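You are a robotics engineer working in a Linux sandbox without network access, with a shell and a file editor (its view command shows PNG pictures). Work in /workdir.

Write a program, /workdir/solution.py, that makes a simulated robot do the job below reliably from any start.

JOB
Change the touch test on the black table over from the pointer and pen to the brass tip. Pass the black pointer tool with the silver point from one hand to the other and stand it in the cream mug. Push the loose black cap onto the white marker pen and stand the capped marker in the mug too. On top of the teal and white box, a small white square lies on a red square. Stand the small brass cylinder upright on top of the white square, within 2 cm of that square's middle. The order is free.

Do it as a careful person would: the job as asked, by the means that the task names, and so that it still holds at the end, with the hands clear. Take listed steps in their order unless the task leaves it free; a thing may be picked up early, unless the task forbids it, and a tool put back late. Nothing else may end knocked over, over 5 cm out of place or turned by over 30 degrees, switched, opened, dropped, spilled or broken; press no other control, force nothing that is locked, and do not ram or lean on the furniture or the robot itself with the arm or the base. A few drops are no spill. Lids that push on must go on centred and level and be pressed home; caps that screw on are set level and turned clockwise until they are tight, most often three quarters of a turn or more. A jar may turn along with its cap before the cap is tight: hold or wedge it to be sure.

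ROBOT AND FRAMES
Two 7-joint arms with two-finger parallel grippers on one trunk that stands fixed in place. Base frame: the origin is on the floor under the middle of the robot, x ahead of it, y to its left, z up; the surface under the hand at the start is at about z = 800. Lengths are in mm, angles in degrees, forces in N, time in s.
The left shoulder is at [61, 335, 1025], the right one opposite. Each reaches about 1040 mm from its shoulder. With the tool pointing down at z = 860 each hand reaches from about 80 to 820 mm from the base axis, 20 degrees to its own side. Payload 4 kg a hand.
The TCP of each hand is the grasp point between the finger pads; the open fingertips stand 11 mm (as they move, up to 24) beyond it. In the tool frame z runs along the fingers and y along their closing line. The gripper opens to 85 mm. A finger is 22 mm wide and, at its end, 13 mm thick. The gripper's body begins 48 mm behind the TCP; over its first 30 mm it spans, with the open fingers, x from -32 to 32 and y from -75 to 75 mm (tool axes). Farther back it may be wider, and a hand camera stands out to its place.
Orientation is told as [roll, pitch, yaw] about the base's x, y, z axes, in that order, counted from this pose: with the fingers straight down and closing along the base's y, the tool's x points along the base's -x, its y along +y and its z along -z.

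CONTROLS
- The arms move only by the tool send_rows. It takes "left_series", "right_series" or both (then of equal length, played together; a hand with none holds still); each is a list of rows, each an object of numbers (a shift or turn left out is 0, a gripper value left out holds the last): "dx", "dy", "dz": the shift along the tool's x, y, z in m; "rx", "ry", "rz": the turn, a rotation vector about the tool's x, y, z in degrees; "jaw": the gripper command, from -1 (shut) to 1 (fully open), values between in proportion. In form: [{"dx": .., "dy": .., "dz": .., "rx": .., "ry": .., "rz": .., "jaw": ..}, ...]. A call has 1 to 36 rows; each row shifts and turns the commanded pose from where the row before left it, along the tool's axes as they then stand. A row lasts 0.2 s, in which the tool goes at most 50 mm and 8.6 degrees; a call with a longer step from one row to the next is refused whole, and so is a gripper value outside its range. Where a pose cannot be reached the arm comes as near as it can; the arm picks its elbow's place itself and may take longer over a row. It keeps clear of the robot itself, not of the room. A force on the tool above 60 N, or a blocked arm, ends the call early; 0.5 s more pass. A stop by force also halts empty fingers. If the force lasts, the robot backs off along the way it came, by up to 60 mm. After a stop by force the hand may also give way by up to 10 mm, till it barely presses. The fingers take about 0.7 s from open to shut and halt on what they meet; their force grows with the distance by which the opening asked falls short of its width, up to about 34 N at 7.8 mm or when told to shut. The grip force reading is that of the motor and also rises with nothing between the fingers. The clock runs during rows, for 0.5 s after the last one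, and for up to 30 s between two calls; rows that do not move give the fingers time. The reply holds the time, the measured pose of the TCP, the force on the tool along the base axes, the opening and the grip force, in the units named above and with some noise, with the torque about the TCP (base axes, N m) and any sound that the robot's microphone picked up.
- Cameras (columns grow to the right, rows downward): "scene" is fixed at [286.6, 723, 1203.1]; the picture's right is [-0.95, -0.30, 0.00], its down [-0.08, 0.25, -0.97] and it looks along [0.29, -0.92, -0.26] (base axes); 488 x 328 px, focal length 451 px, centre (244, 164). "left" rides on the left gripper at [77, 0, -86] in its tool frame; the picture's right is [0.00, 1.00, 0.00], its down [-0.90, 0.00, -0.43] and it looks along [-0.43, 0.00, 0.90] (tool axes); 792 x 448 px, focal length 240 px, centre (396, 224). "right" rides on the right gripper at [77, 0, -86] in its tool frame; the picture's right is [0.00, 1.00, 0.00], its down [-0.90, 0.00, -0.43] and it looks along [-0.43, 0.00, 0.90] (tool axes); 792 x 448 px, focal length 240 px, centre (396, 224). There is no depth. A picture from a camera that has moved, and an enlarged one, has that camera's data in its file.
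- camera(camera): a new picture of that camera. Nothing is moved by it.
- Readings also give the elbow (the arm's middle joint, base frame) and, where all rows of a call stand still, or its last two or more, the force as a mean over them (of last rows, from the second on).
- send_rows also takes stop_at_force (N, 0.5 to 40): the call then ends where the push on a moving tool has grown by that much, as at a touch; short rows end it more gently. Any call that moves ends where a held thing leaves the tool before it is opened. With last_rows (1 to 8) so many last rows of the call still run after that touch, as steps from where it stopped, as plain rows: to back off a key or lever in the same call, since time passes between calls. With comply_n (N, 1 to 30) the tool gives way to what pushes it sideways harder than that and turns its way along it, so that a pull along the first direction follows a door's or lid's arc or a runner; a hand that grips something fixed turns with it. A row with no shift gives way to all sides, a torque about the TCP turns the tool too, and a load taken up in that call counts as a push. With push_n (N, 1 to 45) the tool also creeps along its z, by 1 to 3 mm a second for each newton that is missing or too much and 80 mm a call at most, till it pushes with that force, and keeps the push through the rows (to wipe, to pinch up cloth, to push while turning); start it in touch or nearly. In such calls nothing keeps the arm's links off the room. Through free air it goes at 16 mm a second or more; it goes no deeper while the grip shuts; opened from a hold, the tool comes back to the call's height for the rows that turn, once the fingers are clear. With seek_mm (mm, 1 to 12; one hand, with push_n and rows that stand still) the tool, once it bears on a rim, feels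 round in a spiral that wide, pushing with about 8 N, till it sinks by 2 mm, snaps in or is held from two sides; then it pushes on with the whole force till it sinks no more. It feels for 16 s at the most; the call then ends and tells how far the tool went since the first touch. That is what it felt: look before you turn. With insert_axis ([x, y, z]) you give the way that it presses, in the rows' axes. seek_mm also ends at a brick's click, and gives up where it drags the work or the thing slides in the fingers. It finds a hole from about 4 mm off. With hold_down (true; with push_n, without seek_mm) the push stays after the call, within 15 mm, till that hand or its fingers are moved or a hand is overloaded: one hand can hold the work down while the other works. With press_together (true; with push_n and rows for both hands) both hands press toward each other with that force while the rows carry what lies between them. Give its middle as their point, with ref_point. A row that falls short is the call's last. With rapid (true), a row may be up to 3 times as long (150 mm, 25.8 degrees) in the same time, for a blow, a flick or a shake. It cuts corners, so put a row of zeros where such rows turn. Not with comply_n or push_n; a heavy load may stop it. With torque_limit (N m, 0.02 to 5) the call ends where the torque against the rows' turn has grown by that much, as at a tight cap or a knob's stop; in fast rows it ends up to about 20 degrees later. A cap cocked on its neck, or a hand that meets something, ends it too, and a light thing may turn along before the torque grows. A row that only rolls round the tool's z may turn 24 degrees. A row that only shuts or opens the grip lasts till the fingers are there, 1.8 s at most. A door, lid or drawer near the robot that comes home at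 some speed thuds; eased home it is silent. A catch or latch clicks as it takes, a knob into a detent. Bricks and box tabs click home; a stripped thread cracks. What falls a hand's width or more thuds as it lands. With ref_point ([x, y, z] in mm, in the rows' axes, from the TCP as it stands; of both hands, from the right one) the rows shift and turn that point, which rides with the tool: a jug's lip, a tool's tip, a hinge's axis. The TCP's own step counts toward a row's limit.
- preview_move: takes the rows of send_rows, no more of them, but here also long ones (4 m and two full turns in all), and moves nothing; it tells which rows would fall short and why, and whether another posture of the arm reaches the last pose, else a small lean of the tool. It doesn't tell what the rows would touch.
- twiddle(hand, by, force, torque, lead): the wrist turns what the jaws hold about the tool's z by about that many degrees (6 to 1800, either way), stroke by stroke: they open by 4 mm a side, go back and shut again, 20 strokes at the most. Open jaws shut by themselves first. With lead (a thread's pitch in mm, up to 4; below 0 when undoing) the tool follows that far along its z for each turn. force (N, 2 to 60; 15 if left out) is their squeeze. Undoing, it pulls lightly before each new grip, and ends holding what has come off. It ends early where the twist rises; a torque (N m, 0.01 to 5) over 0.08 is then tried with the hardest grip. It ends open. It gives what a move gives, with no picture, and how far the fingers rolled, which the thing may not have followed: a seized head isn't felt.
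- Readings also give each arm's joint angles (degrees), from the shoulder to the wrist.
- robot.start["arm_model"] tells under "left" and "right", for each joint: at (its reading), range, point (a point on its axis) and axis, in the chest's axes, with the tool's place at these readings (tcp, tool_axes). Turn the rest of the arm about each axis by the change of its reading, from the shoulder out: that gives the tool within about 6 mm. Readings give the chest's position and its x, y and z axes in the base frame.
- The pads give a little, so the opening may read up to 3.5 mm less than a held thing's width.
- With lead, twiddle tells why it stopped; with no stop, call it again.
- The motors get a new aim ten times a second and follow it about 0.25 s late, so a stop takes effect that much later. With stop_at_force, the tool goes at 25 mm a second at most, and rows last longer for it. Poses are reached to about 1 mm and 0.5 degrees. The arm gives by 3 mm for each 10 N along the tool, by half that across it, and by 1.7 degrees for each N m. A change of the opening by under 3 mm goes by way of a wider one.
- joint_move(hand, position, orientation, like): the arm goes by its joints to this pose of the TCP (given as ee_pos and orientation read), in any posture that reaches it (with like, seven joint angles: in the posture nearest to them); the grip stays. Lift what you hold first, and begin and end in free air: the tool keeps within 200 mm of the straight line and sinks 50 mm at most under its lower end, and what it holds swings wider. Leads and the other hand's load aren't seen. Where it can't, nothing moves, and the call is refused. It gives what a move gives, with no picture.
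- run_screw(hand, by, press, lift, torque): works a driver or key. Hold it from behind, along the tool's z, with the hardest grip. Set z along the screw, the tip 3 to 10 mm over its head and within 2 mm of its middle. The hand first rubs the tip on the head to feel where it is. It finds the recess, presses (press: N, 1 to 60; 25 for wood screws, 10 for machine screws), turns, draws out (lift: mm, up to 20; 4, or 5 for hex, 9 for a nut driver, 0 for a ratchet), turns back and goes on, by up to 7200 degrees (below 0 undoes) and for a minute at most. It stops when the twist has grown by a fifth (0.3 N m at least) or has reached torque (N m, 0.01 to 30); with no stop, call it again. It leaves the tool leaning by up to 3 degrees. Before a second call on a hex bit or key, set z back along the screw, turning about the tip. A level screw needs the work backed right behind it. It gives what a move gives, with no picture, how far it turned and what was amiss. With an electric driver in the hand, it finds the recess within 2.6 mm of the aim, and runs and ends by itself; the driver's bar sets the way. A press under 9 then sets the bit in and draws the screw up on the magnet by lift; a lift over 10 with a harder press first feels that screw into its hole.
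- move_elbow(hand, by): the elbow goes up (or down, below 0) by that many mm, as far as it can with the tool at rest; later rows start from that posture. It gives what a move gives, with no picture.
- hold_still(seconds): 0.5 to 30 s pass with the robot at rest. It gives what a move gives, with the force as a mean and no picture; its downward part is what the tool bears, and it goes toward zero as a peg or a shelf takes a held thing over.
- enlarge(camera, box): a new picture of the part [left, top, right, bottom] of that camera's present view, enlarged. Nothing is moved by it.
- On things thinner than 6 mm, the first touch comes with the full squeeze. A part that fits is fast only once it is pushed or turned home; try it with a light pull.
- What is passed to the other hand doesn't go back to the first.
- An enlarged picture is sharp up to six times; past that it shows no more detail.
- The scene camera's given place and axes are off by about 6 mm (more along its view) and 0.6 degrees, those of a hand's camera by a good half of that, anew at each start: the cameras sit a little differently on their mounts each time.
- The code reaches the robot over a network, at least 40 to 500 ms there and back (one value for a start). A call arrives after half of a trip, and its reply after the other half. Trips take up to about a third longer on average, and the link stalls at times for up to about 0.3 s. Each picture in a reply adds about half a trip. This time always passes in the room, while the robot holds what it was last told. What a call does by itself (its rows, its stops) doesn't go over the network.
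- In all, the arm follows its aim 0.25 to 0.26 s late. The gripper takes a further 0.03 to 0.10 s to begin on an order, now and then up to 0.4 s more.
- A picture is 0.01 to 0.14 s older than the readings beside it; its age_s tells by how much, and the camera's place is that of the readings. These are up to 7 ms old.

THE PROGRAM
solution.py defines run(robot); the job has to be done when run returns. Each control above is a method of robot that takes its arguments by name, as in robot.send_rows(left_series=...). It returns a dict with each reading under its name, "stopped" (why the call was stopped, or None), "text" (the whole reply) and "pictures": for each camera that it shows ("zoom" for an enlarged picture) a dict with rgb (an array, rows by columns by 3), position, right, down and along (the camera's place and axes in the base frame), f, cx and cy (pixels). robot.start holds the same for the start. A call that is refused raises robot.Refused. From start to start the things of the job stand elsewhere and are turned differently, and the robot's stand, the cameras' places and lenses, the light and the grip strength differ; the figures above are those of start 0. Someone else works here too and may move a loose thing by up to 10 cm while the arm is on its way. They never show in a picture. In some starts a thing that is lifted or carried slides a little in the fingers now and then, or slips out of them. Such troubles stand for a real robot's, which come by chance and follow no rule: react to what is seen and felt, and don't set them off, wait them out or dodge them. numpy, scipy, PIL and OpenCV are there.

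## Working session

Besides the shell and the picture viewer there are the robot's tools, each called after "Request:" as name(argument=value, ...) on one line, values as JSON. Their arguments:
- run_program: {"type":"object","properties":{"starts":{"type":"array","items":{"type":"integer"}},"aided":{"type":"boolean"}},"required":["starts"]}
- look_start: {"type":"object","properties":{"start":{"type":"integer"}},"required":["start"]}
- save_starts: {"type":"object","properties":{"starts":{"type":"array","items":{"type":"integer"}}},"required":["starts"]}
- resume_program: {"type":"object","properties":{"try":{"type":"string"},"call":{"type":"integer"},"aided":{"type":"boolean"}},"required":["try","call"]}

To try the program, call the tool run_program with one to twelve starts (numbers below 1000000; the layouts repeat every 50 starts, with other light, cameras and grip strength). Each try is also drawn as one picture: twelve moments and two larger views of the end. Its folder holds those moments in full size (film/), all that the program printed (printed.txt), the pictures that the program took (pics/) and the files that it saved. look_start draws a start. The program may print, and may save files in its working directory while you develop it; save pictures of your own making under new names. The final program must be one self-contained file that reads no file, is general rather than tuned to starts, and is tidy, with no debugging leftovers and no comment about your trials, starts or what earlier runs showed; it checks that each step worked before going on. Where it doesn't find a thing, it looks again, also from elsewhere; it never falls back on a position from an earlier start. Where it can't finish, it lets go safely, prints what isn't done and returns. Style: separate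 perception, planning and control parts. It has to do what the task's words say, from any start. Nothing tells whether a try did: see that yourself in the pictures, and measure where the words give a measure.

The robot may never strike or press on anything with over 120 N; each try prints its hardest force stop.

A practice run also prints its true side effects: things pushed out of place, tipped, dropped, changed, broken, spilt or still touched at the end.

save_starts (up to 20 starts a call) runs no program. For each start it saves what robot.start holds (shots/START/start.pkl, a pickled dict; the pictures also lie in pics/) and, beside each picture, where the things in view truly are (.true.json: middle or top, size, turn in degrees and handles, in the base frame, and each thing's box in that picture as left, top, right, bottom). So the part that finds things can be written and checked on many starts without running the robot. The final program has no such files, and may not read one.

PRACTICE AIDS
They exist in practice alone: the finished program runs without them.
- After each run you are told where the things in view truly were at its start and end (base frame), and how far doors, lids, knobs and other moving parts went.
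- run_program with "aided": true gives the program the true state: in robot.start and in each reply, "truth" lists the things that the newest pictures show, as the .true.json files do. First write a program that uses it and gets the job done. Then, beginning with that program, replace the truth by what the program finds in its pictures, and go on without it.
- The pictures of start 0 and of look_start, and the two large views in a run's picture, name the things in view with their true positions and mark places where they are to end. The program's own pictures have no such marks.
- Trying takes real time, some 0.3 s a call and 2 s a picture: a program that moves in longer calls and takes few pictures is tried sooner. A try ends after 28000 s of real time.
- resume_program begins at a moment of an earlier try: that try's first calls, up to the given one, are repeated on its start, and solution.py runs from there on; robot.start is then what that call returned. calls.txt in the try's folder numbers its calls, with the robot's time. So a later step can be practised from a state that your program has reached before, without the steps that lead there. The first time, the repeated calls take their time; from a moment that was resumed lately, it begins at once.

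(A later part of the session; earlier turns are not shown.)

View /workdir/dev/m1.png

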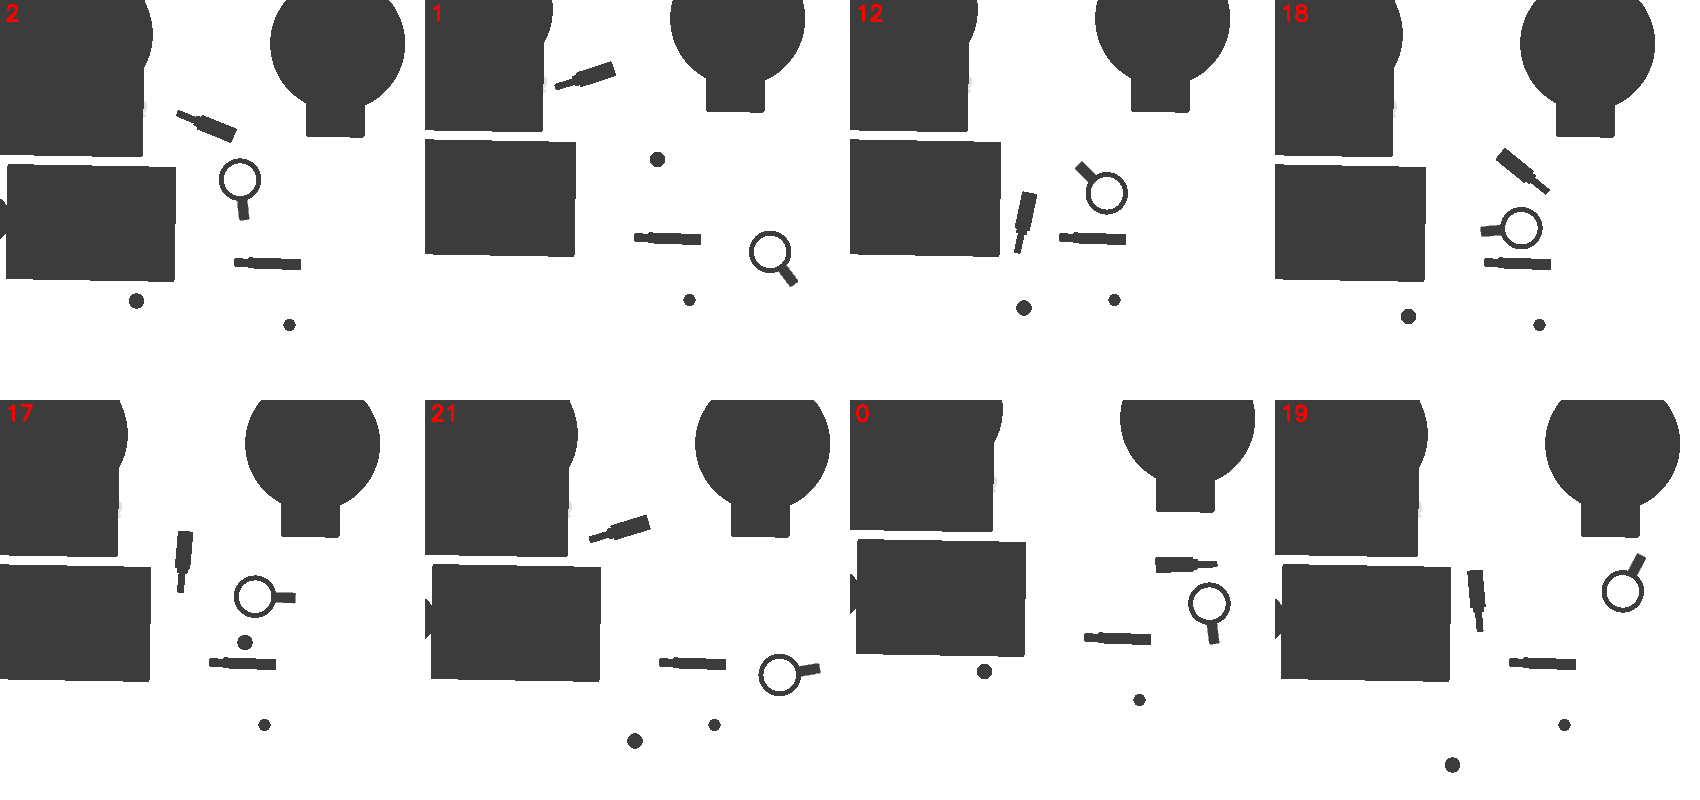

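```bash
cd /workdir && ls && wc -l parts/*.py && cat parts/00_head.py parts/10_geometry.py parts/20_view.py parts/22_shapes.py
```

```text
dev
parts
pics
runs
shots
solution.py
start0
   20 parts/00_head.py
  124 parts/10_geometry.py
  153 parts/20_view.py
  153 parts/22_shapes.py
  213 parts/24_fit.py
  200 parts/30_space.py
  324 parts/32_plans.py
  130 parts/40_control.py
  473 parts/50_skills.py
  211 parts/60_job.py
 2001 total
"""Change the touch test over from pointer and pen to the brass tip.

The brass cylinder is stood on the white square, the pointer is passed from hand to hand
and stood in the mug, and the marker is capped between the two hands and stood in the mug.

The file has five parts: geometry, perception, planning, control and the job itself.
Lengths are in mm and angles in degrees; poses are 4 x 4 matrices in the base frame.
"""
import copy
import functools
import heapq
import itertools
from dataclasses import dataclass

import cv2
import numpy as np
from scipy import fft, signal
from scipy.optimize import least_squares
from scipy.spatial.transform import Rotation

# ======================================================================================
# Geometry
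# ======================================================================================

HANDS = ("left", "right")
OTHER = {"left": "right", "right": "left"}
SIDE = {"left": 1.0, "right": -1.0}
X, Y, Z = np.eye(3)
TABLE_Z = 800.0
FULL_OPENING = 85.0
CAMERA_PLACE = np.array([77.0, 0.0, -86.0])  # in the tool frame
READING_AXES = np.diag([-1.0, 1.0, -1.0])    # the tool's axes at orientation [0, 0, 0]
WORKING_AXES = np.diag([1.0, -1.0, -1.0])    # fingers down, camera on the far side


def unit(v):
    v = np.asarray(v, float)
    return v / np.maximum(np.linalg.norm(v, axis=-1, keepdims=True), 1e-9)


def heading(angle):
    """Level unit vector(s) at this angle from the base's x."""
    a = np.radians(angle)
    return np.stack([np.cos(a), np.sin(a), np.zeros_like(a)], -1)


def bearing(v):
    return np.degrees(np.arctan2(v[..., 1], v[..., 0]))


def angle_between(a, b):
    return np.degrees(np.arccos(np.clip(np.sum(unit(a) * unit(b), -1), -1.0, 1.0)))


def wrap(angle):
    return (angle + 180.0) % 360.0 - 180.0


def make_pose(position=(0.0, 0.0, 0.0), axes=np.eye(3)):
    """Pose(s) from position(s) and axes; leading dimensions are broadcast."""
    position, axes = np.asarray(position, float), np.asarray(axes, float)
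    pose = np.zeros(np.broadcast_shapes(position.shape[:-1], axes.shape[:-2]) + (4, 4))
    pose[..., :3, :3], pose[..., :3, 3], pose[..., 3, 3] = axes, position, 1.0
    return pose


def rotation(vector):
    vector = np.asarray(vector, float)
    matrices = Rotation.from_rotvec(vector.reshape(-1, 3), degrees=True).as_matrix()
    return matrices.reshape(vector.shape[:-1] + (3, 3))


def turn(axis, angle):
    """Pose(s) that only turn about an axis through the origin."""
    return make_pose(axes=rotation(np.asarray(angle, float)[..., None] * axis))


def shifted(pose, by):
    return make_pose(pose[..., :3, 3] + by, pose[..., :3, :3])


def inverse(pose):
    return np.linalg.inv(pose)


def apply(pose, points):
    """Points (m x 3) in the frame of pose(s), taken to the outer frame."""
    return np.asarray(points, float) @ np.swapaxes(pose[..., :3, :3], -1, -2) + pose[..., None, :3, 3]


def along(pose, distance):
    """The point that lies this far along a pose's z."""
    return pose[..., :3, 3] + pose[..., :3, 2] * distance


def turned_about(pose, point, vector):
    """Pose(s) turned by rotation vector(s) about a point."""
    return shifted(make_pose(axes=rotation(vector)) @ shifted(pose, -point), point)


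def distance_between(a, b, lever=100.0):
    """How far poses are apart, a turn counting as the way that it moves the end of a lever."""
    turning = np.linalg.norm(a[..., :3, :3] - b[..., :3, :3], axis=(-2, -1)) / np.sqrt(2)
    return np.linalg.norm(a[..., :3, 3] - b[..., :3, 3], axis=-1) + lever * turning


def grid(*values):
    """All combinations of the given values, one flat array for each."""
    return [g.ravel() for g in np.meshgrid(*[np.asarray(v, float) for v in values], indexing="ij")]


def swing(direction):
    """Rotation vector of the shortest turn from straight down to this direction."""
    return unit(np.cross(-Z, direction)) * angle_between(-Z, direction)[..., None]


def tool_pose(position, tilt, azimuth, twist):
    """Tool leaning by tilt so that it points toward azimuth, its camera toward twist."""
    lean = rotation(np.asarray(tilt, float)[..., None] * np.cross(heading(azimuth), Z))
    return make_pose(position, lean @ rotation(np.asarray(twist, float)[..., None] * Z) @ WORKING_AXES)


def fingertip(opening):
    """How far the fingertips stand beyond the TCP; they swing on a parallel linkage."""
    return np.sqrt(57.15 ** 2 - (opening / 2 - 6.2) ** 2) - 33.15


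def hand_boxes(opening):
    """The hand as boxes (lowest corner, highest corner) in its tool frame, fingers first."""
    tip, half = fingertip(opening), opening / 2
    wide = max(64.0, half + 33)
    one_side = [((-11, half, tip - 38), (11, half + 13, tip)),
                ((-15, half, tip - 56), (15, half + 30, tip - 33)),
                ((-20, min(half, 8), -100), (20, wide, tip - 54))]
    boxes = []
    for low, high in one_side:
        boxes += [(low, high), ((low[0], -high[1], low[2]), (high[0], -low[1], high[2]))]
    return np.array(boxes + [((-32, -40, -80), (32, 40, -48)), ((-42, -45, -150), (42, 45, -80))], float)


def box_corners(low, high):
    return np.array(list(itertools.product(*zip(low, high))), float)


# ======================================================================================
# Perception
# ======================================================================================

class View:
    """One picture with its camera, and where the hands were when it was taken."""

    def __init__(self, picture, hand, hands):
        self.rgb = np.ascontiguousarray(picture["rgb"], np.uint8)
        self.f, self.cx, self.cy = picture["f"], picture["cx"], picture["cy"]
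        axes = np.column_stack([picture["right"], picture["down"], picture["along"]])
        self.given = make_pose(picture["position"], Rotation.from_matrix(axes).as_matrix())
        self.hand, self.hands = hand, hands
        self._edges = {}
        self.correct(np.eye(4))

    def correct(self, mount_error):
        self.pose = self.given @ mount_error
        self.eye = self.pose[:3, 3]
        self._depth = None

    def project(self, points):
        """Pixel indices of points; those behind the camera land far outside the picture."""
        p = (points - self.eye) @ self.pose[:3, :3]
        depth = np.maximum(p[..., 2:], 1e-2)
        return (self.f * p[..., :2] / depth + (self.cx - 0.5, self.cy - 0.5)).astype(np.float32)

    def on_level(self, pixels, z):
        """Where the rays through these pixels meet the height z."""
        flat = (np.asarray(pixels, float) + 0.5 - (self.cx, self.cy)) / self.f
        rays = np.concatenate([flat, np.ones_like(flat[..., :1])], -1) @ self.pose[:3, :3].T
        return self.eye + rays * (z - self.eye[2]) / rays[..., 2:]

    def pixel_size(self, point):
        return max(self.depth_of(point), 1.0) / self.f

    def edges(self, level):
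        """The edge field of the picture after halving it this many times."""
        if level not in self._edges:
            image = self.rgb
            for _ in range(level):
                image = cv2.pyrDown(image)
            self._edges[level] = edge_field(image)
        return self._edges[level]

    def depth_of(self, points):
        return (points - self.eye) @ self.pose[:3, 2]

    def shows(self, points):
        """Whether points lie in the picture, neither hidden by a hand nor seen close against one."""
        if self._depth is None:
            self._depth = np.full(self.rgb.shape[:2], 1e4, np.float32)
            parts = [apply(tool, box_corners(low - 0.8, high + 0.8))
                     for tool, opening in self.hands.values() for low, high in hand_boxes(opening)]
            for corners in sorted(parts, key=lambda part: -self.depth_of(part).mean()):
                depths = self.depth_of(corners)
                if np.sum(depths > 5) >= 3:
                    pixels = self.project(corners[depths > 5]).round().astype(np.int32)
                    cv2.fillConvexPoly(self._depth, cv2.convexHull(pixels), float(depths.mean()))
            self._depth[[0, 1, -2, -1]] = self._depth[:, [0, 1, -2, -1]] = 0
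        return sample(self._depth, self.project(points), cv2.INTER_NEAREST) > np.abs(self.depth_of(points)) + 25


def sample(image, pixels, method=cv2.INTER_LINEAR):
    """Interpolated image values at pixel indices of any shape; zero outside."""
    flat = pixels.reshape(-1, 2)
    rows = np.concatenate([flat, np.zeros((-len(flat) % 256, 2), np.float32)]).reshape(-1, 256, 2)
    values = cv2.remap(image, rows, None, method)
    return values.reshape((-1,) + image.shape[2:])[:len(flat)].reshape(pixels.shape[:-1] + image.shape[2:])


def level_grid(area, z, step):
    """Points of a level map over area = (x0, x1, y0, y1); rows go along x, columns along y."""
    x, y = np.meshgrid(np.arange(area[0], area[1], step), np.arange(area[2], area[3], step), indexing="ij")
    return np.stack([x, y, np.full(x.shape, z)], -1)


def blur(image, sigma):
    return cv2.GaussianBlur(image, (0, 0), sigma)


# --- calibration of the hand cameras on the table's mottling ---------------------------

def table_pattern(view, points):
    """The table's mottling as a level map, and where that map is valid."""
    pixels = view.project(points)
    grey = np.log(sample(view.rgb, pixels).astype(np.float32).mean(-1) + 10)
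    valid = view.shows(points) & (grey < np.log(170))
    valid &= (view.eye[2] - points[..., 2]) > 0.55 * np.linalg.norm(points - view.eye, axis=-1)
    valid = cv2.erode(valid.astype(np.uint8), np.ones((5, 5), np.uint8))
    return np.clip(blur(grey, 1.0) - blur(grey, 4.0), -0.08, 0.08), valid


def window(image, i, j, half):
    return image[i - half:i + half + 1, j - half:j + half + 1]


def match_patches(first, second, reach, half=15):
    """Map indices of patches in the first pattern and of the same patches in the second."""
    (a, a_valid), (b, b_valid) = first, second
    both = cv2.erode(a_valid & b_valid, np.ones((2 * half + 1, 2 * half + 1), np.uint8))
    b_norms = np.sqrt(np.abs(cv2.boxFilter(b * b, -1, (2 * half + 1, 2 * half + 1), normalize=False)))
    edge = half + reach
    matches = []
    for i in range(edge, a.shape[0] - edge, half + 5):
        for j in range(edge, a.shape[1] - edge, half + 5):
            if not both[i, j]:
                continue
            patch = window(a, i, j, half)
            likeness = (signal.fftconvolve(window(b, i, j, edge), patch[::-1, ::-1], "valid")
                        / (window(b_norms, i, j, reach) * np.linalg.norm(patch) + 1e-9))
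            u, v = np.unravel_index(likeness.argmax(), likeness.shape)
            if likeness[u, v] > 0.65 and 0 < min(u, v) and max(u, v) < 2 * reach:
                du, dv = [(c[0] - c[2]) / (2 * (c[0] - 2 * c[1] + c[2]) - 1e-9)
                          for c in (likeness[u - 1:u + 2, v], likeness[u, v - 1:v + 2])]
                matches.append((i, j, i + u + du - reach, j + v + dv - reach))
    return np.array(matches).reshape(-1, 4)


def calibrate(views, area=(200, 950, -550, 350), step=1.5):
    """Mount errors of both hand cameras that make all views agree on the table's pattern."""
    points = level_grid(area, TABLE_Z, step)
    errors = np.zeros(12)

    def mounts(values):
        return {hand: make_pose(v[:3], rotation(v[3:])) for hand, v in zip(HANDS, values.reshape(2, 6))}

    def set_mounts(values):
        poses = mounts(values)
        for view in views:
            view.correct(poses[view.hand])

    def pixels_of(view, indices):
        return view.project(points[0, 0] + step * np.pad(indices, ((0, 0), (0, 1))))

    def disagreement(values):
        set_mounts(values)
        gaps = [(a.on_level(pa, TABLE_Z) - b.on_level(pb, TABLE_Z))[:, :2].ravel() for a, pa, b, pb in pairs]
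        return np.concatenate(gaps + [values / np.tile([20, 20, 20, 2, 2, 2], 2)])

    for reach in (12, 4):
        set_mounts(errors)
        patterns = [table_pattern(view, points) for view in views]
        pairs = []
        for (a, first), (b, second) in itertools.combinations(zip(views, patterns), 2):
            found = match_patches(first, second, reach)
            if len(found) >= 5:
                pairs.append((a, pixels_of(a, found[:, :2]), b, pixels_of(b, found[:, 2:])))
        errors = least_squares(disagreement, errors, loss="cauchy", f_scale=reach / 10, max_nfev=30).x
    set_mounts(errors)
    return mounts(errors)


# --- what the things look like ---------------------------------------------------------

def ring(z, radius, facing, weight=1.0, count=16):
    """Outline samples (point, tangent, two face normals, weight) of a rim about the z axis."""
    radial = heading(np.arange(count) * 360.0 / count)
    return [(radius * n + z * Z, np.cross(Z, n), n, facing * Z, weight) for n in radial]


def face_ring(z, radius, facing, weight=1.0, count=16):
    """Outline samples of a circle that lies in an end face and shows only from that end."""
    return [(point, tangent, face, face, weight) for point, tangent, _, face, _ in ring(z, radius, facing, count=count)]


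def edge(start, end, normals, count, weight=1.0):
    """Outline samples of the straight edge between two faces."""
    start, end = np.array(start, float), np.array(end, float)
    return [(start + (end - start) * (k + 0.5) / count, unit(end - start), *normals, weight) for k in range(count)]


def lid(half_x, half_y, count):
    """Outline samples of a rectangular top face at z = 0."""
    corners = [(half_x, half_y, 0), (-half_x, half_y, 0), (-half_x, -half_y, 0), (half_x, -half_y, 0)]
    return [s for a, b in zip(corners, corners[1:] + corners[:1]) for s in edge(a, b, (Z, Z), count)]


def flanks(z0, r0, z1, r1, count, weight=1.0):
    """Samples (z, radius, slope, side, weight) of the two flanks of a cylinder or cone."""
    return [(z0 + (z1 - z0) * t, r0 + (r1 - r0) * t, (r1 - r0) / (z1 - z0), side, weight)
            for t in (np.arange(count) + 0.5) / count for side in (-1, 1)]


def on_axis(tint, *distances):
    return [(tint, (0, 0, z)) for z in distances]


def pointer_body():
    """Edges of the pointer's chamfered body and of the screws in its face."""
    section = np.array([(11, 8.5, 0), (7.5, 12, 0), (-7.5, 12, 0), (-11, 8.5, 0),
                        (-11, -8.5, 0), (-7.5, -12, 0), (7.5, -12, 0), (11, -8.5, 0)], float)
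    normals = unit(np.cross(np.roll(section, -1, 0) - section, Z))
    samples = [(point, tangent, -Z, -Z, weight) for point, tangent, _, _, weight in lid(7.5, 8.5, 3)]
    for k, corner in enumerate(section):
        following, normal = section[(k + 1) % 8], normals[k]
        samples += edge(corner + 3.5 * Z, corner + 66.5 * Z, (normals[k - 1], normal), 6, 0.7)
        samples += edge(corner + 3.5 * Z, following + 3.5 * Z, (normal - Z, normal), 2, 0.7)
        samples += edge(corner + 66.5 * Z, following + 66.5 * Z, (normal + Z, normal), 2, 0.5)
    face = turn(Y, 90)[:3, :3]
    for z in (14.5, 49.5):
        samples += [(face @ p + (11, 0, z), face @ t, X, X, w) for p, t, _, _, w in ring(0, 3.4, 1, 0.7, 6)]
    return samples


def ramp(value, zero, one):
    return np.clip((value - zero) / (one - zero), 0.0, 1.0)


TINTS = {
    "dark": lambda r, g, b: ramp(g, 190, 130) * ramp((r - b) / (r + b + 40), 0.25, 0.15),
    "white": lambda r, g, b: ramp(np.minimum(g, b + 40), 90, 150),
    "steel": lambda r, g, b: ramp(np.minimum(g, b + 20), 60, 120),
    "brass": lambda r, g, b: np.maximum(ramp((np.minimum(r, 1.2 * g) - b) / (r + b + 30), 0.08, 0.22),
                                        0.7 * ramp(np.minimum(r, g), 190, 220)),
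    "red": lambda r, g, b: ramp(r - np.maximum(g, b), 8, 30),
}


class Shape:
    """A thing's outline and colours in its own frame; z runs from its back end to its front end."""

    def __init__(self, name, length, radius, edges, limbs=(), tints=(), rests=(), solids=None):
        self.name, self.length, self.radius, self.rests = name, length, radius, rests
        self.points, self.tangents, self.normal_a, self.normal_b, self.weights = map(np.array, zip(*edges))
        self.limbs = np.array(limbs, float).reshape(-1, 5)
        self.tints = {name: np.array([p for t, p in tints if t == name], float) for name in sorted({t for t, _ in tints})}
        self.solids = solids or [(0.0, length, radius)]
        self.reversal = make_pose(length * Z) @ turn(X, 180)

    def middle(self, pose):
        return along(pose, self.length / 2)

    def part(self, z0, z1):
        """The same shape with only the outline between two stations."""
        part, kept = copy.copy(self), (z0 <= self.points[:, 2]) & (self.points[:, 2] <= z1)
        for name in ("points", "tangents", "normal_a", "normal_b", "weights"):
            setattr(part, name, getattr(self, name)[kept])
        part.limbs = self.limbs[(z0 <= self.limbs[:, 0]) & (self.limbs[:, 0] <= z1)]
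        return part

    def outline(self, eyes):
        """Points, tangents and weights of the outline as seen from each eye (own frame)."""
        n = len(eyes)
        seen = [eyes @ normal.T > np.sum(normal * self.points, -1) for normal in (self.normal_a, self.normal_b)]
        z, radius, slope, side, weight = self.limbs.T
        cosine = (radius + slope * (eyes[:, 2:] - z)) / (np.hypot(eyes[:, :1], eyes[:, 1:2]) + 1e-6)
        radial = heading(bearing(eyes)[:, None] + side * np.degrees(np.arccos(np.clip(cosine, -1, 1))))
        points = np.concatenate([np.tile(self.points, (n, 1, 1)), radial * radius[:, None] + z[:, None] * Z], 1)
        tangents = np.concatenate([np.tile(self.tangents, (n, 1, 1)), radial * slope[:, None] + Z], 1)
        weights = np.concatenate([(seen[0] | seen[1]) * self.weights, (np.abs(cosine) < 1) * weight], 1)
        return points, tangents, weights


@dataclass
class Rest:
    """A way to rest: the pose over the origin of the support, and how its look repeats with yaw."""
    pose: np.ndarray
    level: float
    period: float


def lying(length, radius, period=360):
    return Rest(make_pose((-length / 2, 0, radius), turn(Y, 90)[:3, :3] @ turn(Z, 180)[:3, :3]), radius, period)


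def standing(length):
    return Rest(make_pose((0, 0, length), WORKING_AXES), length, 0)


def flat(height, period):
    return Rest(make_pose((0, 0, height)), height, period)


MUG_BORE, MUG_DEPTH = 35.5, 87.0
BARREL_END = 100.0
BARREL_EDGES = ring(0, 5.5, -1, 0.5) + ring(12.5, 8.3, 0) + ring(BARREL_END, 8.3, 0)
BARREL_LIMBS = flanks(4, 7.8, 12, 7.8, 2) + flanks(13, 8.5, 99, 8.5, 10)
BARREL_TINTS = on_axis("white", 22, 28, 34, 56, 78, 84, 90) + on_axis("dark", 3, 110)

POINTER = Shape("pointer", 118.0, 12.0, pointer_body() + ring(78.5, 7.5, 0, 0.5, 12),
                flanks(70, 8, 78, 8, 2) + flanks(80, 4, 99.5, 4, 4, 1.5) + flanks(99.5, 4, 118, 0.9, 4, 1.5),
                on_axis("dark", 4, 26, 32, 38, 60) + on_axis("steel", 76, 88, 94, 100, 106),
                [lying(118, 11)], [(0, 70, 12.5), (70, 79, 8), (79, 118, 4)])
MARKER = Shape("marker", 129.0, 8.5, BARREL_EDGES + ring(122, 3, 1, 0.5, 8) + face_ring(BARREL_END, 6.3, 1, 0.5),
               BARREL_LIMBS + flanks(102, 6.3, 115.5, 6.3, 4, 1.5) + flanks(115.5, 6.3, 122, 3, 2, 1.5)
               + flanks(122, 1.7, 129, 0.8, 2), BARREL_TINTS, [lying(129, 8.5)], [(0, 100, 8.5), (100, 129, 6)])
CAPPED = Shape("capped marker", 142.0, 9.0, BARREL_EDGES + ring(142, 9, 1),
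               BARREL_LIMBS + flanks(102, 9.1, 141, 9.1, 7, 1.5), BARREL_TINTS + on_axis("dark", 106, 120, 130, 138),
               [lying(142, 8.8)])
CAP = Shape("cap", 42.0, 9.1, ring(0, 9.0, -1, 1.0, 24) + ring(42, 9.1, 1, 0.7, 24) + face_ring(42, 6.3, 1, 0.7),
            flanks(1, 9.1, 42, 9.1, 7),
            on_axis("dark", 2, 14, 28, 40), [standing(42), lying(42, 9.1, 180)])
BRASS = Shape("brass cylinder", 40.0, 12.5, ring(0, 12.3, -1, 1.0, 24) + ring(40, 12.3, 1, 0.7, 24),
              flanks(1, 12.5, 39, 12.5, 6), on_axis("brass", 1, 8, 16, 24, 32), [standing(40), lying(40, 12.5, 180)])
MUG = Shape("mug", 95.0, 39.5, ring(0, 39.5, -1, 1.0, 36) + ring(0, 35.7, -1, 0.5, 36), flanks(5, 39.5, 85, 39, 6),
            [("white", 37.5 * n) for n in heading(np.arange(0, 360, 30))], [standing(95)])
BOX = Shape("box", 0.0, 200.0, lid(111, 165, 16),
            tints=[("white", (x, y, 0)) for x in (-100, 0, 100) for y in (-150, -75, 75, 150)], rests=[flat(80, 180)])
RED_SQUARE = Shape("red square", 0.0, 28.0, lid(19.5, 19.5, 8),
                   tints=[("red", (x, y, 0)) for x in (-16.5, 16.5) for y in (-16.5, -8, 8, 16.5)]
                   + [("red", (x, y, 0)) for x in (-8, 8) for y in (-16.5, 16.5)], rests=[flat(12, 90)])
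WHITE_SQUARE = Shape("white square", 0.0, 18.0, lid(12.3, 12.3, 8),
                     tints=[("white", (x, y, 0)) for x in (-9, 0, 9) for y in (-9, 0, 9)], rests=[flat(5, 90)])
```

```bash
cd /workdir && cat parts/24_fit.py parts/30_space.py
```

```text
# --- fitting shapes to pictures --------------------------------------------------------

def edge_field(rgb):
    """Edge direction (as cosine and sine of twice its angle) times a saturating strength."""
    image = blur(np.sqrt(rgb.astype(np.float32) + 15), 0.8)
    grey = image.mean(-1, keepdims=True)
    image = np.concatenate([grey, 0.35 * (image - grey)], -1)
    gx, gy = cv2.Sobel(image, cv2.CV_32F, 1, 0) / 8, cv2.Sobel(image, cv2.CV_32F, 0, 1) / 8
    xx, yy, xy = (gx * gx).sum(-1), (gy * gy).sum(-1), (gx * gy).sum(-1)
    strength = np.sqrt(xx + yy) + 1e-6
    floor = 0.7 * blur(strength, 4.0) + 1.2 * np.median(strength) + 0.005
    return np.stack([xx - yy, 2 * xy], -1) / (strength * (strength + floor))[..., None]


def doubled(du, dv):
    """Cosine and sine of twice the angle of the normal to the direction (du, dv)."""
    return np.stack([dv * dv - du * du, -2 * du * dv], -1) / (du * du + dv * dv + 1e-12)[..., None]


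def tint_of(name, rgb):
    return TINTS[name](*np.moveaxis(rgb.astype(np.float32), -1, 0))


def view_score(shape, poses, view, grain, tinted=True):
    """How well one view shows the shape at each pose, from 0 to 1."""
    points, tangents, weights = shape.outline(apply(inverse(poses), [view.eye])[:, 0])
    points = apply(poses, points)
    pixels = view.project(points)
    steps = view.project(points + 0.5 * tangents @ np.swapaxes(poses[:, :3, :3], 1, 2)) - pixels
    level = int(np.clip(np.round(np.log2(grain / view.pixel_size(points[:, 0].mean(0)))), 0, 4))
    fits = np.sum(sample(view.edges(level), pixels / 2 ** level) * doubled(steps[..., 0], steps[..., 1]), -1)
    shown = weights * view.shows(points)
    score = np.sum(shown * fits, -1) / np.maximum(shown.sum(-1), 0.6 * weights.sum(-1) + 1e-6)
    for name, spots in shape.tints.items() if tinted else ():
        spots = apply(poses, spots)
        clear = view.shows(spots)
        match = np.sum(clear * tint_of(name, sample(view.rgb, view.project(spots))), -1)
        score = score * (0.3 + 0.7 * (match + 0.1) / (clear.sum(-1) + 0.1))
    return score


def view_scores(shape, poses, views, grain, tinted=True, holder=None):
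    """Scores by view and pose; with a holder the poses are meant in that hand's tool frame."""
    parts = np.array_split(poses, 1 + len(poses) * len(shape.points) // 40000)
    return np.array([np.concatenate([view_score(shape, view.hands[holder][0] @ part if holder else part, view, grain, tinted)
                                     for part in parts]) for view in views])


def by_better_views(shape, views, **options):
    """A scorer of poses that passes over the worse half of many views, in which the thing may be hidden."""
    def score(poses, grain):
        scores = np.sort(view_scores(shape, poses, views, grain, **options), 0)
        return scores[-max(2, (len(views) + 1) // 2):].mean(0)
    return score


def by_all_views(shape, views, **options):
    """A scorer of poses for which a chance likeness in one view counts for little."""
    def score(poses, grain):
        scores = view_scores(shape, poses, views, grain, **options)
        return (scores.mean(0) + scores.min(0)) / 2
    return score


def refine(scorer, pose, pivot, motions, reach, finest, pull=0.0):
    """The best (pose, score) within reach of a pose, searched from coarse to fine.

    Each row of motions is a shift and a turn about the pivot for one mm of one freedom;
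    pull is the score that is given up for straying as far as the reach.
    """
    motions = np.array(motions, float)
    centres = np.zeros((1, len(motions)))
    count = 3 if len(motions) <= 3 else 1
    step = reach / count
    while True:
        offsets = np.stack(grid(*[np.arange(-count, count + 1.0) * step] * len(motions)), -1)
        trials = np.unique((centres[:, None] + offsets).reshape(-1, len(motions)).round(3), axis=0)
        poses = shifted(turned_about(pose, pivot, trials @ motions[:, 3:]), trials @ motions[:, :3])
        scores = scorer(poses, max(0.6 * step, finest))
        order = np.argsort(pull * np.linalg.norm(trials, axis=1) / reach - scores)
        if step <= finest:
            return poses[order[0]], float(scores[order[0]])
        centres, step, count = trials[order[:4]], step / 2, 1


def shift_along(axis):
    return [*axis, 0, 0, 0]


def turn_about(axis, lever):
    return [0, 0, 0, *np.degrees(axis / lever)]


def best_fit(fits):
    return max(fits, key=lambda fit: fit[1], default=(None, 0.0))


def views_of(shape, pose, views, most=6):
    """The views that show a thing best."""
    points = apply(pose, shape.points)
    showing = [view for view in views if view.shows(points).mean() > 0.4]
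    return sorted(showing, key=lambda view: view.pixel_size(points[0]))[:most]


def fit_resting(shape, pose, views, reach=6.0, finest=0.5):
    """Refine the pose of a thing that rests on a level support."""
    views = views_of(shape, pose, views)
    if not views:
        return pose, 0.0
    motions = [shift_along(X), shift_along(Y)]
    if shape.length == 0 or abs(pose[2, 2]) < 0.9:
        motions.append(turn_about(Z, max(shape.length / 2, shape.radius)))
    return refine(by_better_views(shape, views), pose, shape.middle(pose), motions, reach, finest)


def fit_held(shape, grip, views, holder):
    """Refine the pose of a thing in a tool frame; between the pads it can slide and swivel, and little else."""
    lever = max(0.4 * shape.length, 35.0)
    free = [shift_along(X), shift_along(Z), turn_about(Y, lever)]
    slight = [shift_along(Y), turn_about(np.cross(Y, grip[:3, 2]), lever)]
    scorer = by_better_views(shape, views, tinted=False, holder=holder)
    starts = [grip] + [refine(scorer, grip, 15 * Z, free, reach, 1.5, pull=0.002 * reach)[0] for reach in (6.0, 12.0, 24.0)]
    fits = [refine(scorer, start, 15 * Z, free + slight, 1.0, 0.5) for start in starts]
    return max(fits, key=lambda fit: fit[1] - 0.002 * distance_between(fit[0], grip))


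def disc(centre, radius, step):
    x, y = grid(*[np.arange(-(radius // step), radius // step + 1) * step] * 2)
    return (centre + np.outer(x, X) + np.outer(y, Y))[np.hypot(x, y) <= radius]


def fit_in_mug(shape, mug, views, front_down):
    """The best (pose, score) of a thing that stands on the mug's floor; its upper end is looked for first."""
    feet, crossings = disc(along(mug, MUG_DEPTH), MUG_BORE - 3, 10), disc(mug[:3, 3], MUG_BORE - shape.radius + 1, 1.5)
    down = unit(feet[:, None] - crossings)
    poses = make_pose(feet[:, None] - shape.length * down, rotation(swing(down)) @ WORKING_AXES).reshape(-1, 4, 4)
    poses = np.concatenate([poses @ turn(Z, roll) for roll in ((0, 22, 45, 68) if shape is POINTER else (0,))])
    poses, top = (poses, 0.0) if front_down else (poses @ shape.reversal, shape.length)
    upper_end = by_all_views(shape.part(top - 26, top + 26), views, tinted=False)
    poses = poses[np.argsort(-upper_end(poses, 1.0))[:300]]
    whole, fits = by_all_views(shape, views), []
    for pose in poses[np.argsort(-whole(poses, 1.0))[:4]]:
        motions = [shift_along(X), shift_along(Y), turn_about(X, 50), turn_about(Y, 50), turn_about(pose[:3, 2], 8)]
        fits.append(refine(whole, pose, along(pose, top), motions, 2.0, 0.5))
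    return best_fit(fits)


def propose(shape, rest, views, area, support, count, step=2.0):
    """Likely poses of a resting thing, by matching its top view to level maps of the views."""
    margin = max(shape.length / 2 if rest.period else 0, shape.radius) + 3 * step
    half = int(margin / step)
    points = level_grid(np.add(area, np.array([-1, 1, -1, 1]) * half * step), support + rest.level, step)
    maps, cover = 0.0, 0.0
    for view in views:
        shrink = int(np.clip(np.log2(step / view.pixel_size(points.mean((0, 1)))), 0, 2))
        rgb = sample(blur(view.rgb, 0.5 * 2 ** shrink), view.project(points))
        seen = cv2.erode(view.shows(points).astype(np.float32), np.ones((3, 3), np.uint8))[..., None]
        maps = maps + seen * np.dstack([edge_field(rgb)] + [tint_of(name, rgb) for name in shape.tints])
        cover = cover + seen
    size = [fft.next_fast_len(n, real=True) for n in points.shape[:2]]
    spectra = fft.rfft2(np.moveaxis(blur((maps / (cover + 0.5)).astype(np.float32), 0.6), -1, 0), size)

    def respond(channel, spots, weights):
        kernel = np.zeros((2 * half + 1, 2 * half + 1), np.float32)
        np.add.at(kernel, tuple(half - np.round(spots[:, :2] / step).astype(int).T), weights)
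        return fft.irfft2(spectra[channel] * fft.rfft2(kernel, size), size)[2 * half:len(points), 2 * half:len(points[0])]

    spots, tangents, weights = (a[0] for a in shape.outline(apply(inverse(rest.pose), [1000 * Z])))
    yaws = np.arange(0, rest.period, np.degrees(3 * step / margin)) if rest.period else [0.0]
    responses = []
    for yaw in yaws:
        pose = turn(Z, yaw) @ rest.pose
        direction = tangents @ pose[:3, :3].T
        wanted = doubled(direction[:, 1], direction[:, 0]) * (weights / weights.sum())[:, None]
        response = sum(respond(k, apply(pose, spots), wanted[:, k]) for k in (0, 1))
        for k, tinted in enumerate(shape.tints.values()):
            response = response * (0.1 + respond(2 + k, apply(pose, tinted), 1 / len(tinted)))
        responses.append(response)
    best, best_yaw = np.max(responses, 0).astype(np.float32), np.argmax(responses, 0)
    poses = []
    for _ in range(count):
        i, j = np.unravel_index(best.argmax(), best.shape)
        place = points[i + half, j + half] - rest.level * Z
        poses.append(make_pose(place) @ turn(Z, yaws[best_yaw[i, j]]) @ rest.pose)
        cv2.circle(best, (int(j), int(i)), int(12 / step), -1.0, -1)
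    return poses


def search(shape, views, area, support=TABLE_Z, count=6):
    """Candidates (pose, score) for a thing that rests in any of its ways within an area."""
    return [fit_resting(shape, pose, views, finest=1.0)
            for rest in shape.rests for pose in propose(shape, rest, views, area, support, count)]


def around(point, reach):
    return point[0] - reach, point[0] + reach, point[1] - reach, point[1] + reach


def handle_bearing(mug, views):
    """The direction in which the mug's handle stands out."""
    bearings = np.arange(0, 360, 5.0)
    arch = [(52, 78), (62, 75), (69, 66), (72, 52), (66, 36)]
    foot = along(mug, MUG.length)
    points = np.stack([foot + r * heading(bearings) + z * Z for r, z in arch], 1)
    votes, cover = 0.0, 1.0
    for view in views:
        seen = view.shows(points)
        votes = votes + np.sum(seen * (1 - tint_of("white", sample(view.rgb, view.project(points)))), -1)
        cover = cover + seen.sum(-1)
    darkness = (votes + 0.5) / cover
    return bearings[np.argmin(darkness + 0.5 * (np.roll(darkness, 1) + np.roll(darkness, -1)))]


# ======================================================================================
# Planning
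# ======================================================================================

# --- what an arm can reach -------------------------------------------------------------

SHOULDER = {hand: np.array([61.0, 335.0 * SIDE[hand], 1025.0]) for hand in HANDS}
UPPER_ARM, FOREARM, WRIST_TO_TCP = 420.8, 314.5, 309.5


def elbow_and_wrist(hand, tools):
    """Where elbow and wrist are at these tool poses, with the elbow up."""
    wrist = along(tools, -WRIST_TO_TCP)
    span = np.linalg.norm(wrist - SHOULDER[hand], axis=-1, keepdims=True)
    out = (wrist - SHOULDER[hand]) / span
    ahead = np.clip((UPPER_ARM ** 2 - FOREARM ** 2 + span ** 2) / (2 * span), 0, UPPER_ARM)
    return SHOULDER[hand] + ahead * out + np.sqrt(UPPER_ARM ** 2 - ahead ** 2) * unit(Z - out * out[..., 2:]), wrist


def twist_of(hand, tools):
    """The twist of tool poses, counted through the range that the wrist can turn."""
    upright = np.swapaxes(rotation(swing(tools[..., :3, 2])), -1, -2) @ tools[..., :3, :3]
    middle = -20.0 * SIDE[hand]
    return wrap(bearing(upright[..., :3, 0]) - middle) + middle


def strain(hand, tools, slack=1.0):
    """A cost that grows toward the arm's limits and is infinite beyond them."""
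    elbow, wrist = elbow_and_wrist(hand, tools)
    reach, forearm, pointing = wrist - SHOULDER[hand], unit(wrist - elbow), tools[..., :3, 2]
    span = np.linalg.norm(reach, axis=-1)
    elbow_axis = unit(np.cross(-Z, reach))
    hinge = np.cross(pointing, forearm)
    backward = np.maximum(-np.sum(hinge * elbow_axis, -1), 0.0)
    roll = angle_between(hinge + (backward[..., None] + 0.3) * elbow_axis, tools[..., :3, 1])
    ahead = np.sum((elbow - SHOULDER[hand]) * unit(reach * (1, 1, 0)), -1)
    shares = np.stack([(span - 600) / 122, (420 - span) / 140, (angle_between(forearm, pointing) - 80) / 33,
                       (roll - 50) / 95, (np.abs(twist_of(hand, tools) + 20 * SIDE[hand]) - 70) / 85,
                       (120 - ahead) / 170, (np.abs(bearing(reach)) - 50) / 50, backward / 0.9,
                       (angle_between(-Z, pointing) - 55) / 50])
    return np.where(shares.max(0) < slack, np.sum(np.maximum(shares, 0) ** 2, 0), np.inf)


# --- obstacles -------------------------------------------------------------------------

class Solid:
    """An obstacle about a pose: a box with these half sizes or, given a bore, a tube along z."""

    def __init__(self, pose, half, bore=None, margin=0.0):
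        self.pose, self.half, self.bore, self.margin = pose, np.array(half, float), bore, margin

    def distance(self, points):
        x, y, z = np.moveaxis(np.abs((points - self.pose[:3, 3]) @ self.pose[:3, :3]), -1, 0)
        if self.bore is None:
            gaps = [x - self.half[0], y - self.half[1], z - self.half[2]]
        else:
            radius = np.hypot(x, y)
            gaps = [np.maximum(radius - self.half[0], self.bore - radius), z - self.half[2]]
        outside = np.sqrt(sum(np.maximum(gap, 0) ** 2 for gap in gaps))
        return outside + np.minimum(functools.reduce(np.maximum, gaps), 0) - self.margin


def block(pose, low, high, margin=0.0):
    low, high = np.array(low, float), np.array(high, float)
    return Solid(pose @ make_pose((low + high) / 2), (high - low) / 2, margin=margin)


def rod(start, end, radius, bore=-np.inf, margin=0.0):
    start, end = np.array(start, float), np.array(end, float)
    pose = make_pose((start + end) / 2, rotation(swing(end - start)))
    return Solid(pose, (radius, radius, np.linalg.norm(end - start) / 2), bore, margin)


def thing_solids(shape, pose, margin=3.0):
    return [rod(along(pose, z0), along(pose, z1), radius, margin=margin) for z0, z1, radius in shape.solids]


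def mug_solids(mug, handle):
    outward = make_pose(mug[:3, 3]) @ turn(Z, handle)
    return [rod(mug[:3, 3], along(mug, MUG.length), MUG.radius, MUG_BORE, 3.0),
            block(outward, (38, -7, -80), (78, 7, -12), 4.0)]


def rig_solids(box):
    """The box and the rig that is built round it, measured from the middle of the box's top."""
    rods = [((32, -8, 347), (32, -8, 800), 45),                  # hanging camera
            ((-15, 65, 440), (-15, 65, 600), 80),                # lamp head
            ((5, 211, -80), (5, 211, 45), 45),                   # lamp foot and arms
            ((5, 211, 35), (-92, 353, 315), 25), ((-92, 353, 315), (-35, 159, 484), 25),
            ((55, -2, 505), (233, -94, 130), 20),                # the camera's lead
            ((233, -94, 130), (251, -57, 29), 12), ((251, -57, 29), (169, 79, -76), 12),
            ((377, 23, -80), (377, 23, 20), 135),                # cable coils
            ((367, -487, -80), (367, -487, 31), 130)]
    blocks = [((-111, -165, -80), (111, 165, 0)),                # the box itself
              ((137, -97, -80), (500, 200, -68)),                # the lead's loop on the table
              ((184, -540, -80), (300, -430, -10)),              # the coil's plug
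              ((-350, -1200, -80), (400, -780, 120))]            # control panel and tray
    return ([rod(*apply(box, (start, end)), radius, margin=5.0) for start, end, radius in rods]
            + [block(box, low, high, 4.0) for low, high in blocks])


@dataclass
class Load:
    """A thing in a hand; grip is its pose in the tool frame."""
    shape: Shape
    grip: np.ndarray


CAMERA_BOXES = np.array([((30, -22, -128), (110, 22, -72)), ((0, -52, -200), (88, 52, -146))], float)


def hand_solids(tool, opening, load=None):
    solids = [block(tool, low, high, 2.0) for low, high in np.vstack([hand_boxes(opening), CAMERA_BOXES])]
    solids.append(rod(along(tool, -150), along(tool, -WRIST_TO_TCP - 50), 55))
    return solids + (thing_solids(load.shape, tool @ load.grip) if load else [])


def arm_solids(hand, tool, opening, load=None, elbow=None):
    guess, wrist = elbow_and_wrist(hand, tool)
    elbow = guess if elbow is None else elbow
    return hand_solids(tool, opening, load) + [rod(wrist, elbow, 55), rod(elbow, SHOULDER[hand], 55)]


@functools.lru_cache(None)
def bare_hand_spheres(opening):
    spheres = [(0, 0, z, 52) for z in np.arange(-150, -320, -40)]
    for low, high in np.vstack([hand_boxes(opening), CAMERA_BOXES]):
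        radius = np.min(high - low) / 2
        counts = np.ceil((high - low - 2 * radius) / (1.4 * radius)).astype(int) + 1
        centres = zip(*grid(*map(np.linspace, low + radius, high - radius, counts)))
        spare = 0.0 if high[2] > 0 else 3.0
        spheres += [(*c, radius + spare) for c in centres] + [(*c, spare) for c in box_corners(low, high)]
    return np.array(spheres, float)


def hand_spheres(opening, load=None):
    """The hand and what it holds as spheres (x, y, z, radius) in the tool frame."""
    spheres = bare_hand_spheres(round(opening))
    if load is None:
        return spheres
    beads = [(*along(load.grip, z), radius) for z0, z1, radius in load.shape.solids
             for z in np.linspace(z0 + 0.7 * radius, z1 - 0.7 * radius, int((z1 - z0) / radius) + 1)]
    return np.vstack([spheres, beads])


def table_gap(tools, spheres):
    return np.min(tools[..., 2, :3] @ spheres[:, :3].T - spheres[:, 3], -1) + tools[..., 2, 3] - TABLE_Z


def clearance(tools, spheres, solids, hand=None, far=40.0):
    """The least gap between the spheres at each tool pose and the solids; with a hand, its arm counts too."""
    if tools.ndim > 3:
        return np.stack([clearance(part, spheres, solids, hand, far) for part in tools])
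    centres, radii = apply(tools, spheres[:, :3]), spheres[:, 3]
    if hand:
        elbow, wrist = elbow_and_wrist(hand, tools)
        forearm = np.stack([wrist + share * (elbow - wrist) for share in (0.25, 0.5, 0.75, 1.0)], -2)
        centres, radii = np.concatenate([centres, forearm], -2), np.append(radii, [55, 60, 60, 60])
    gaps = np.full(centres.shape[:-1], far)
    for solid in solids:
        near = solid.distance(tools[..., :3, 3]) < (650 if hand else 450)
        if near.any():
            gaps[near] = np.minimum(gaps[near], solid.distance(centres[near]) - radii)
    return gaps.min(-1)


def crowding(gap, comfort=20.0):
    """A cost that grows as a gap closes and is infinite once it has."""
    return np.where(gap > 0, 1.5 * np.maximum(1 - gap / comfort, 0) ** 2, np.inf)


class Scene:
    """What is known of where the things rest and what the hands hold."""

    def __init__(self):
        self.poses = {}        # resting things
        self.loads = {}        # by hand
        self.last_seen = {}    # a point for each thing that has gone astray
        self.handle = 0.0

    def holder(self, shape):
        return next((hand for hand, load in self.loads.items() if load.shape is shape), None)

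    def forget(self, shape):
        self.last_seen[shape] = shape.middle(self.poses.pop(shape))

    def solids_of(self, shape):
        pose = self.poses[shape]
        if shape is BOX:
            return rig_solids(pose)
        if shape is MUG:
            return mug_solids(pose, self.handle)
        if shape is WHITE_SQUARE:
            return [block(pose, (-20, -20, -17), (20, 20, 0), 3.0)]
        return thing_solids(shape, pose)

    def solids(self, without=None):
        return [solid for shape in self.poses if shape is not without for solid in self.solids_of(shape)]
```

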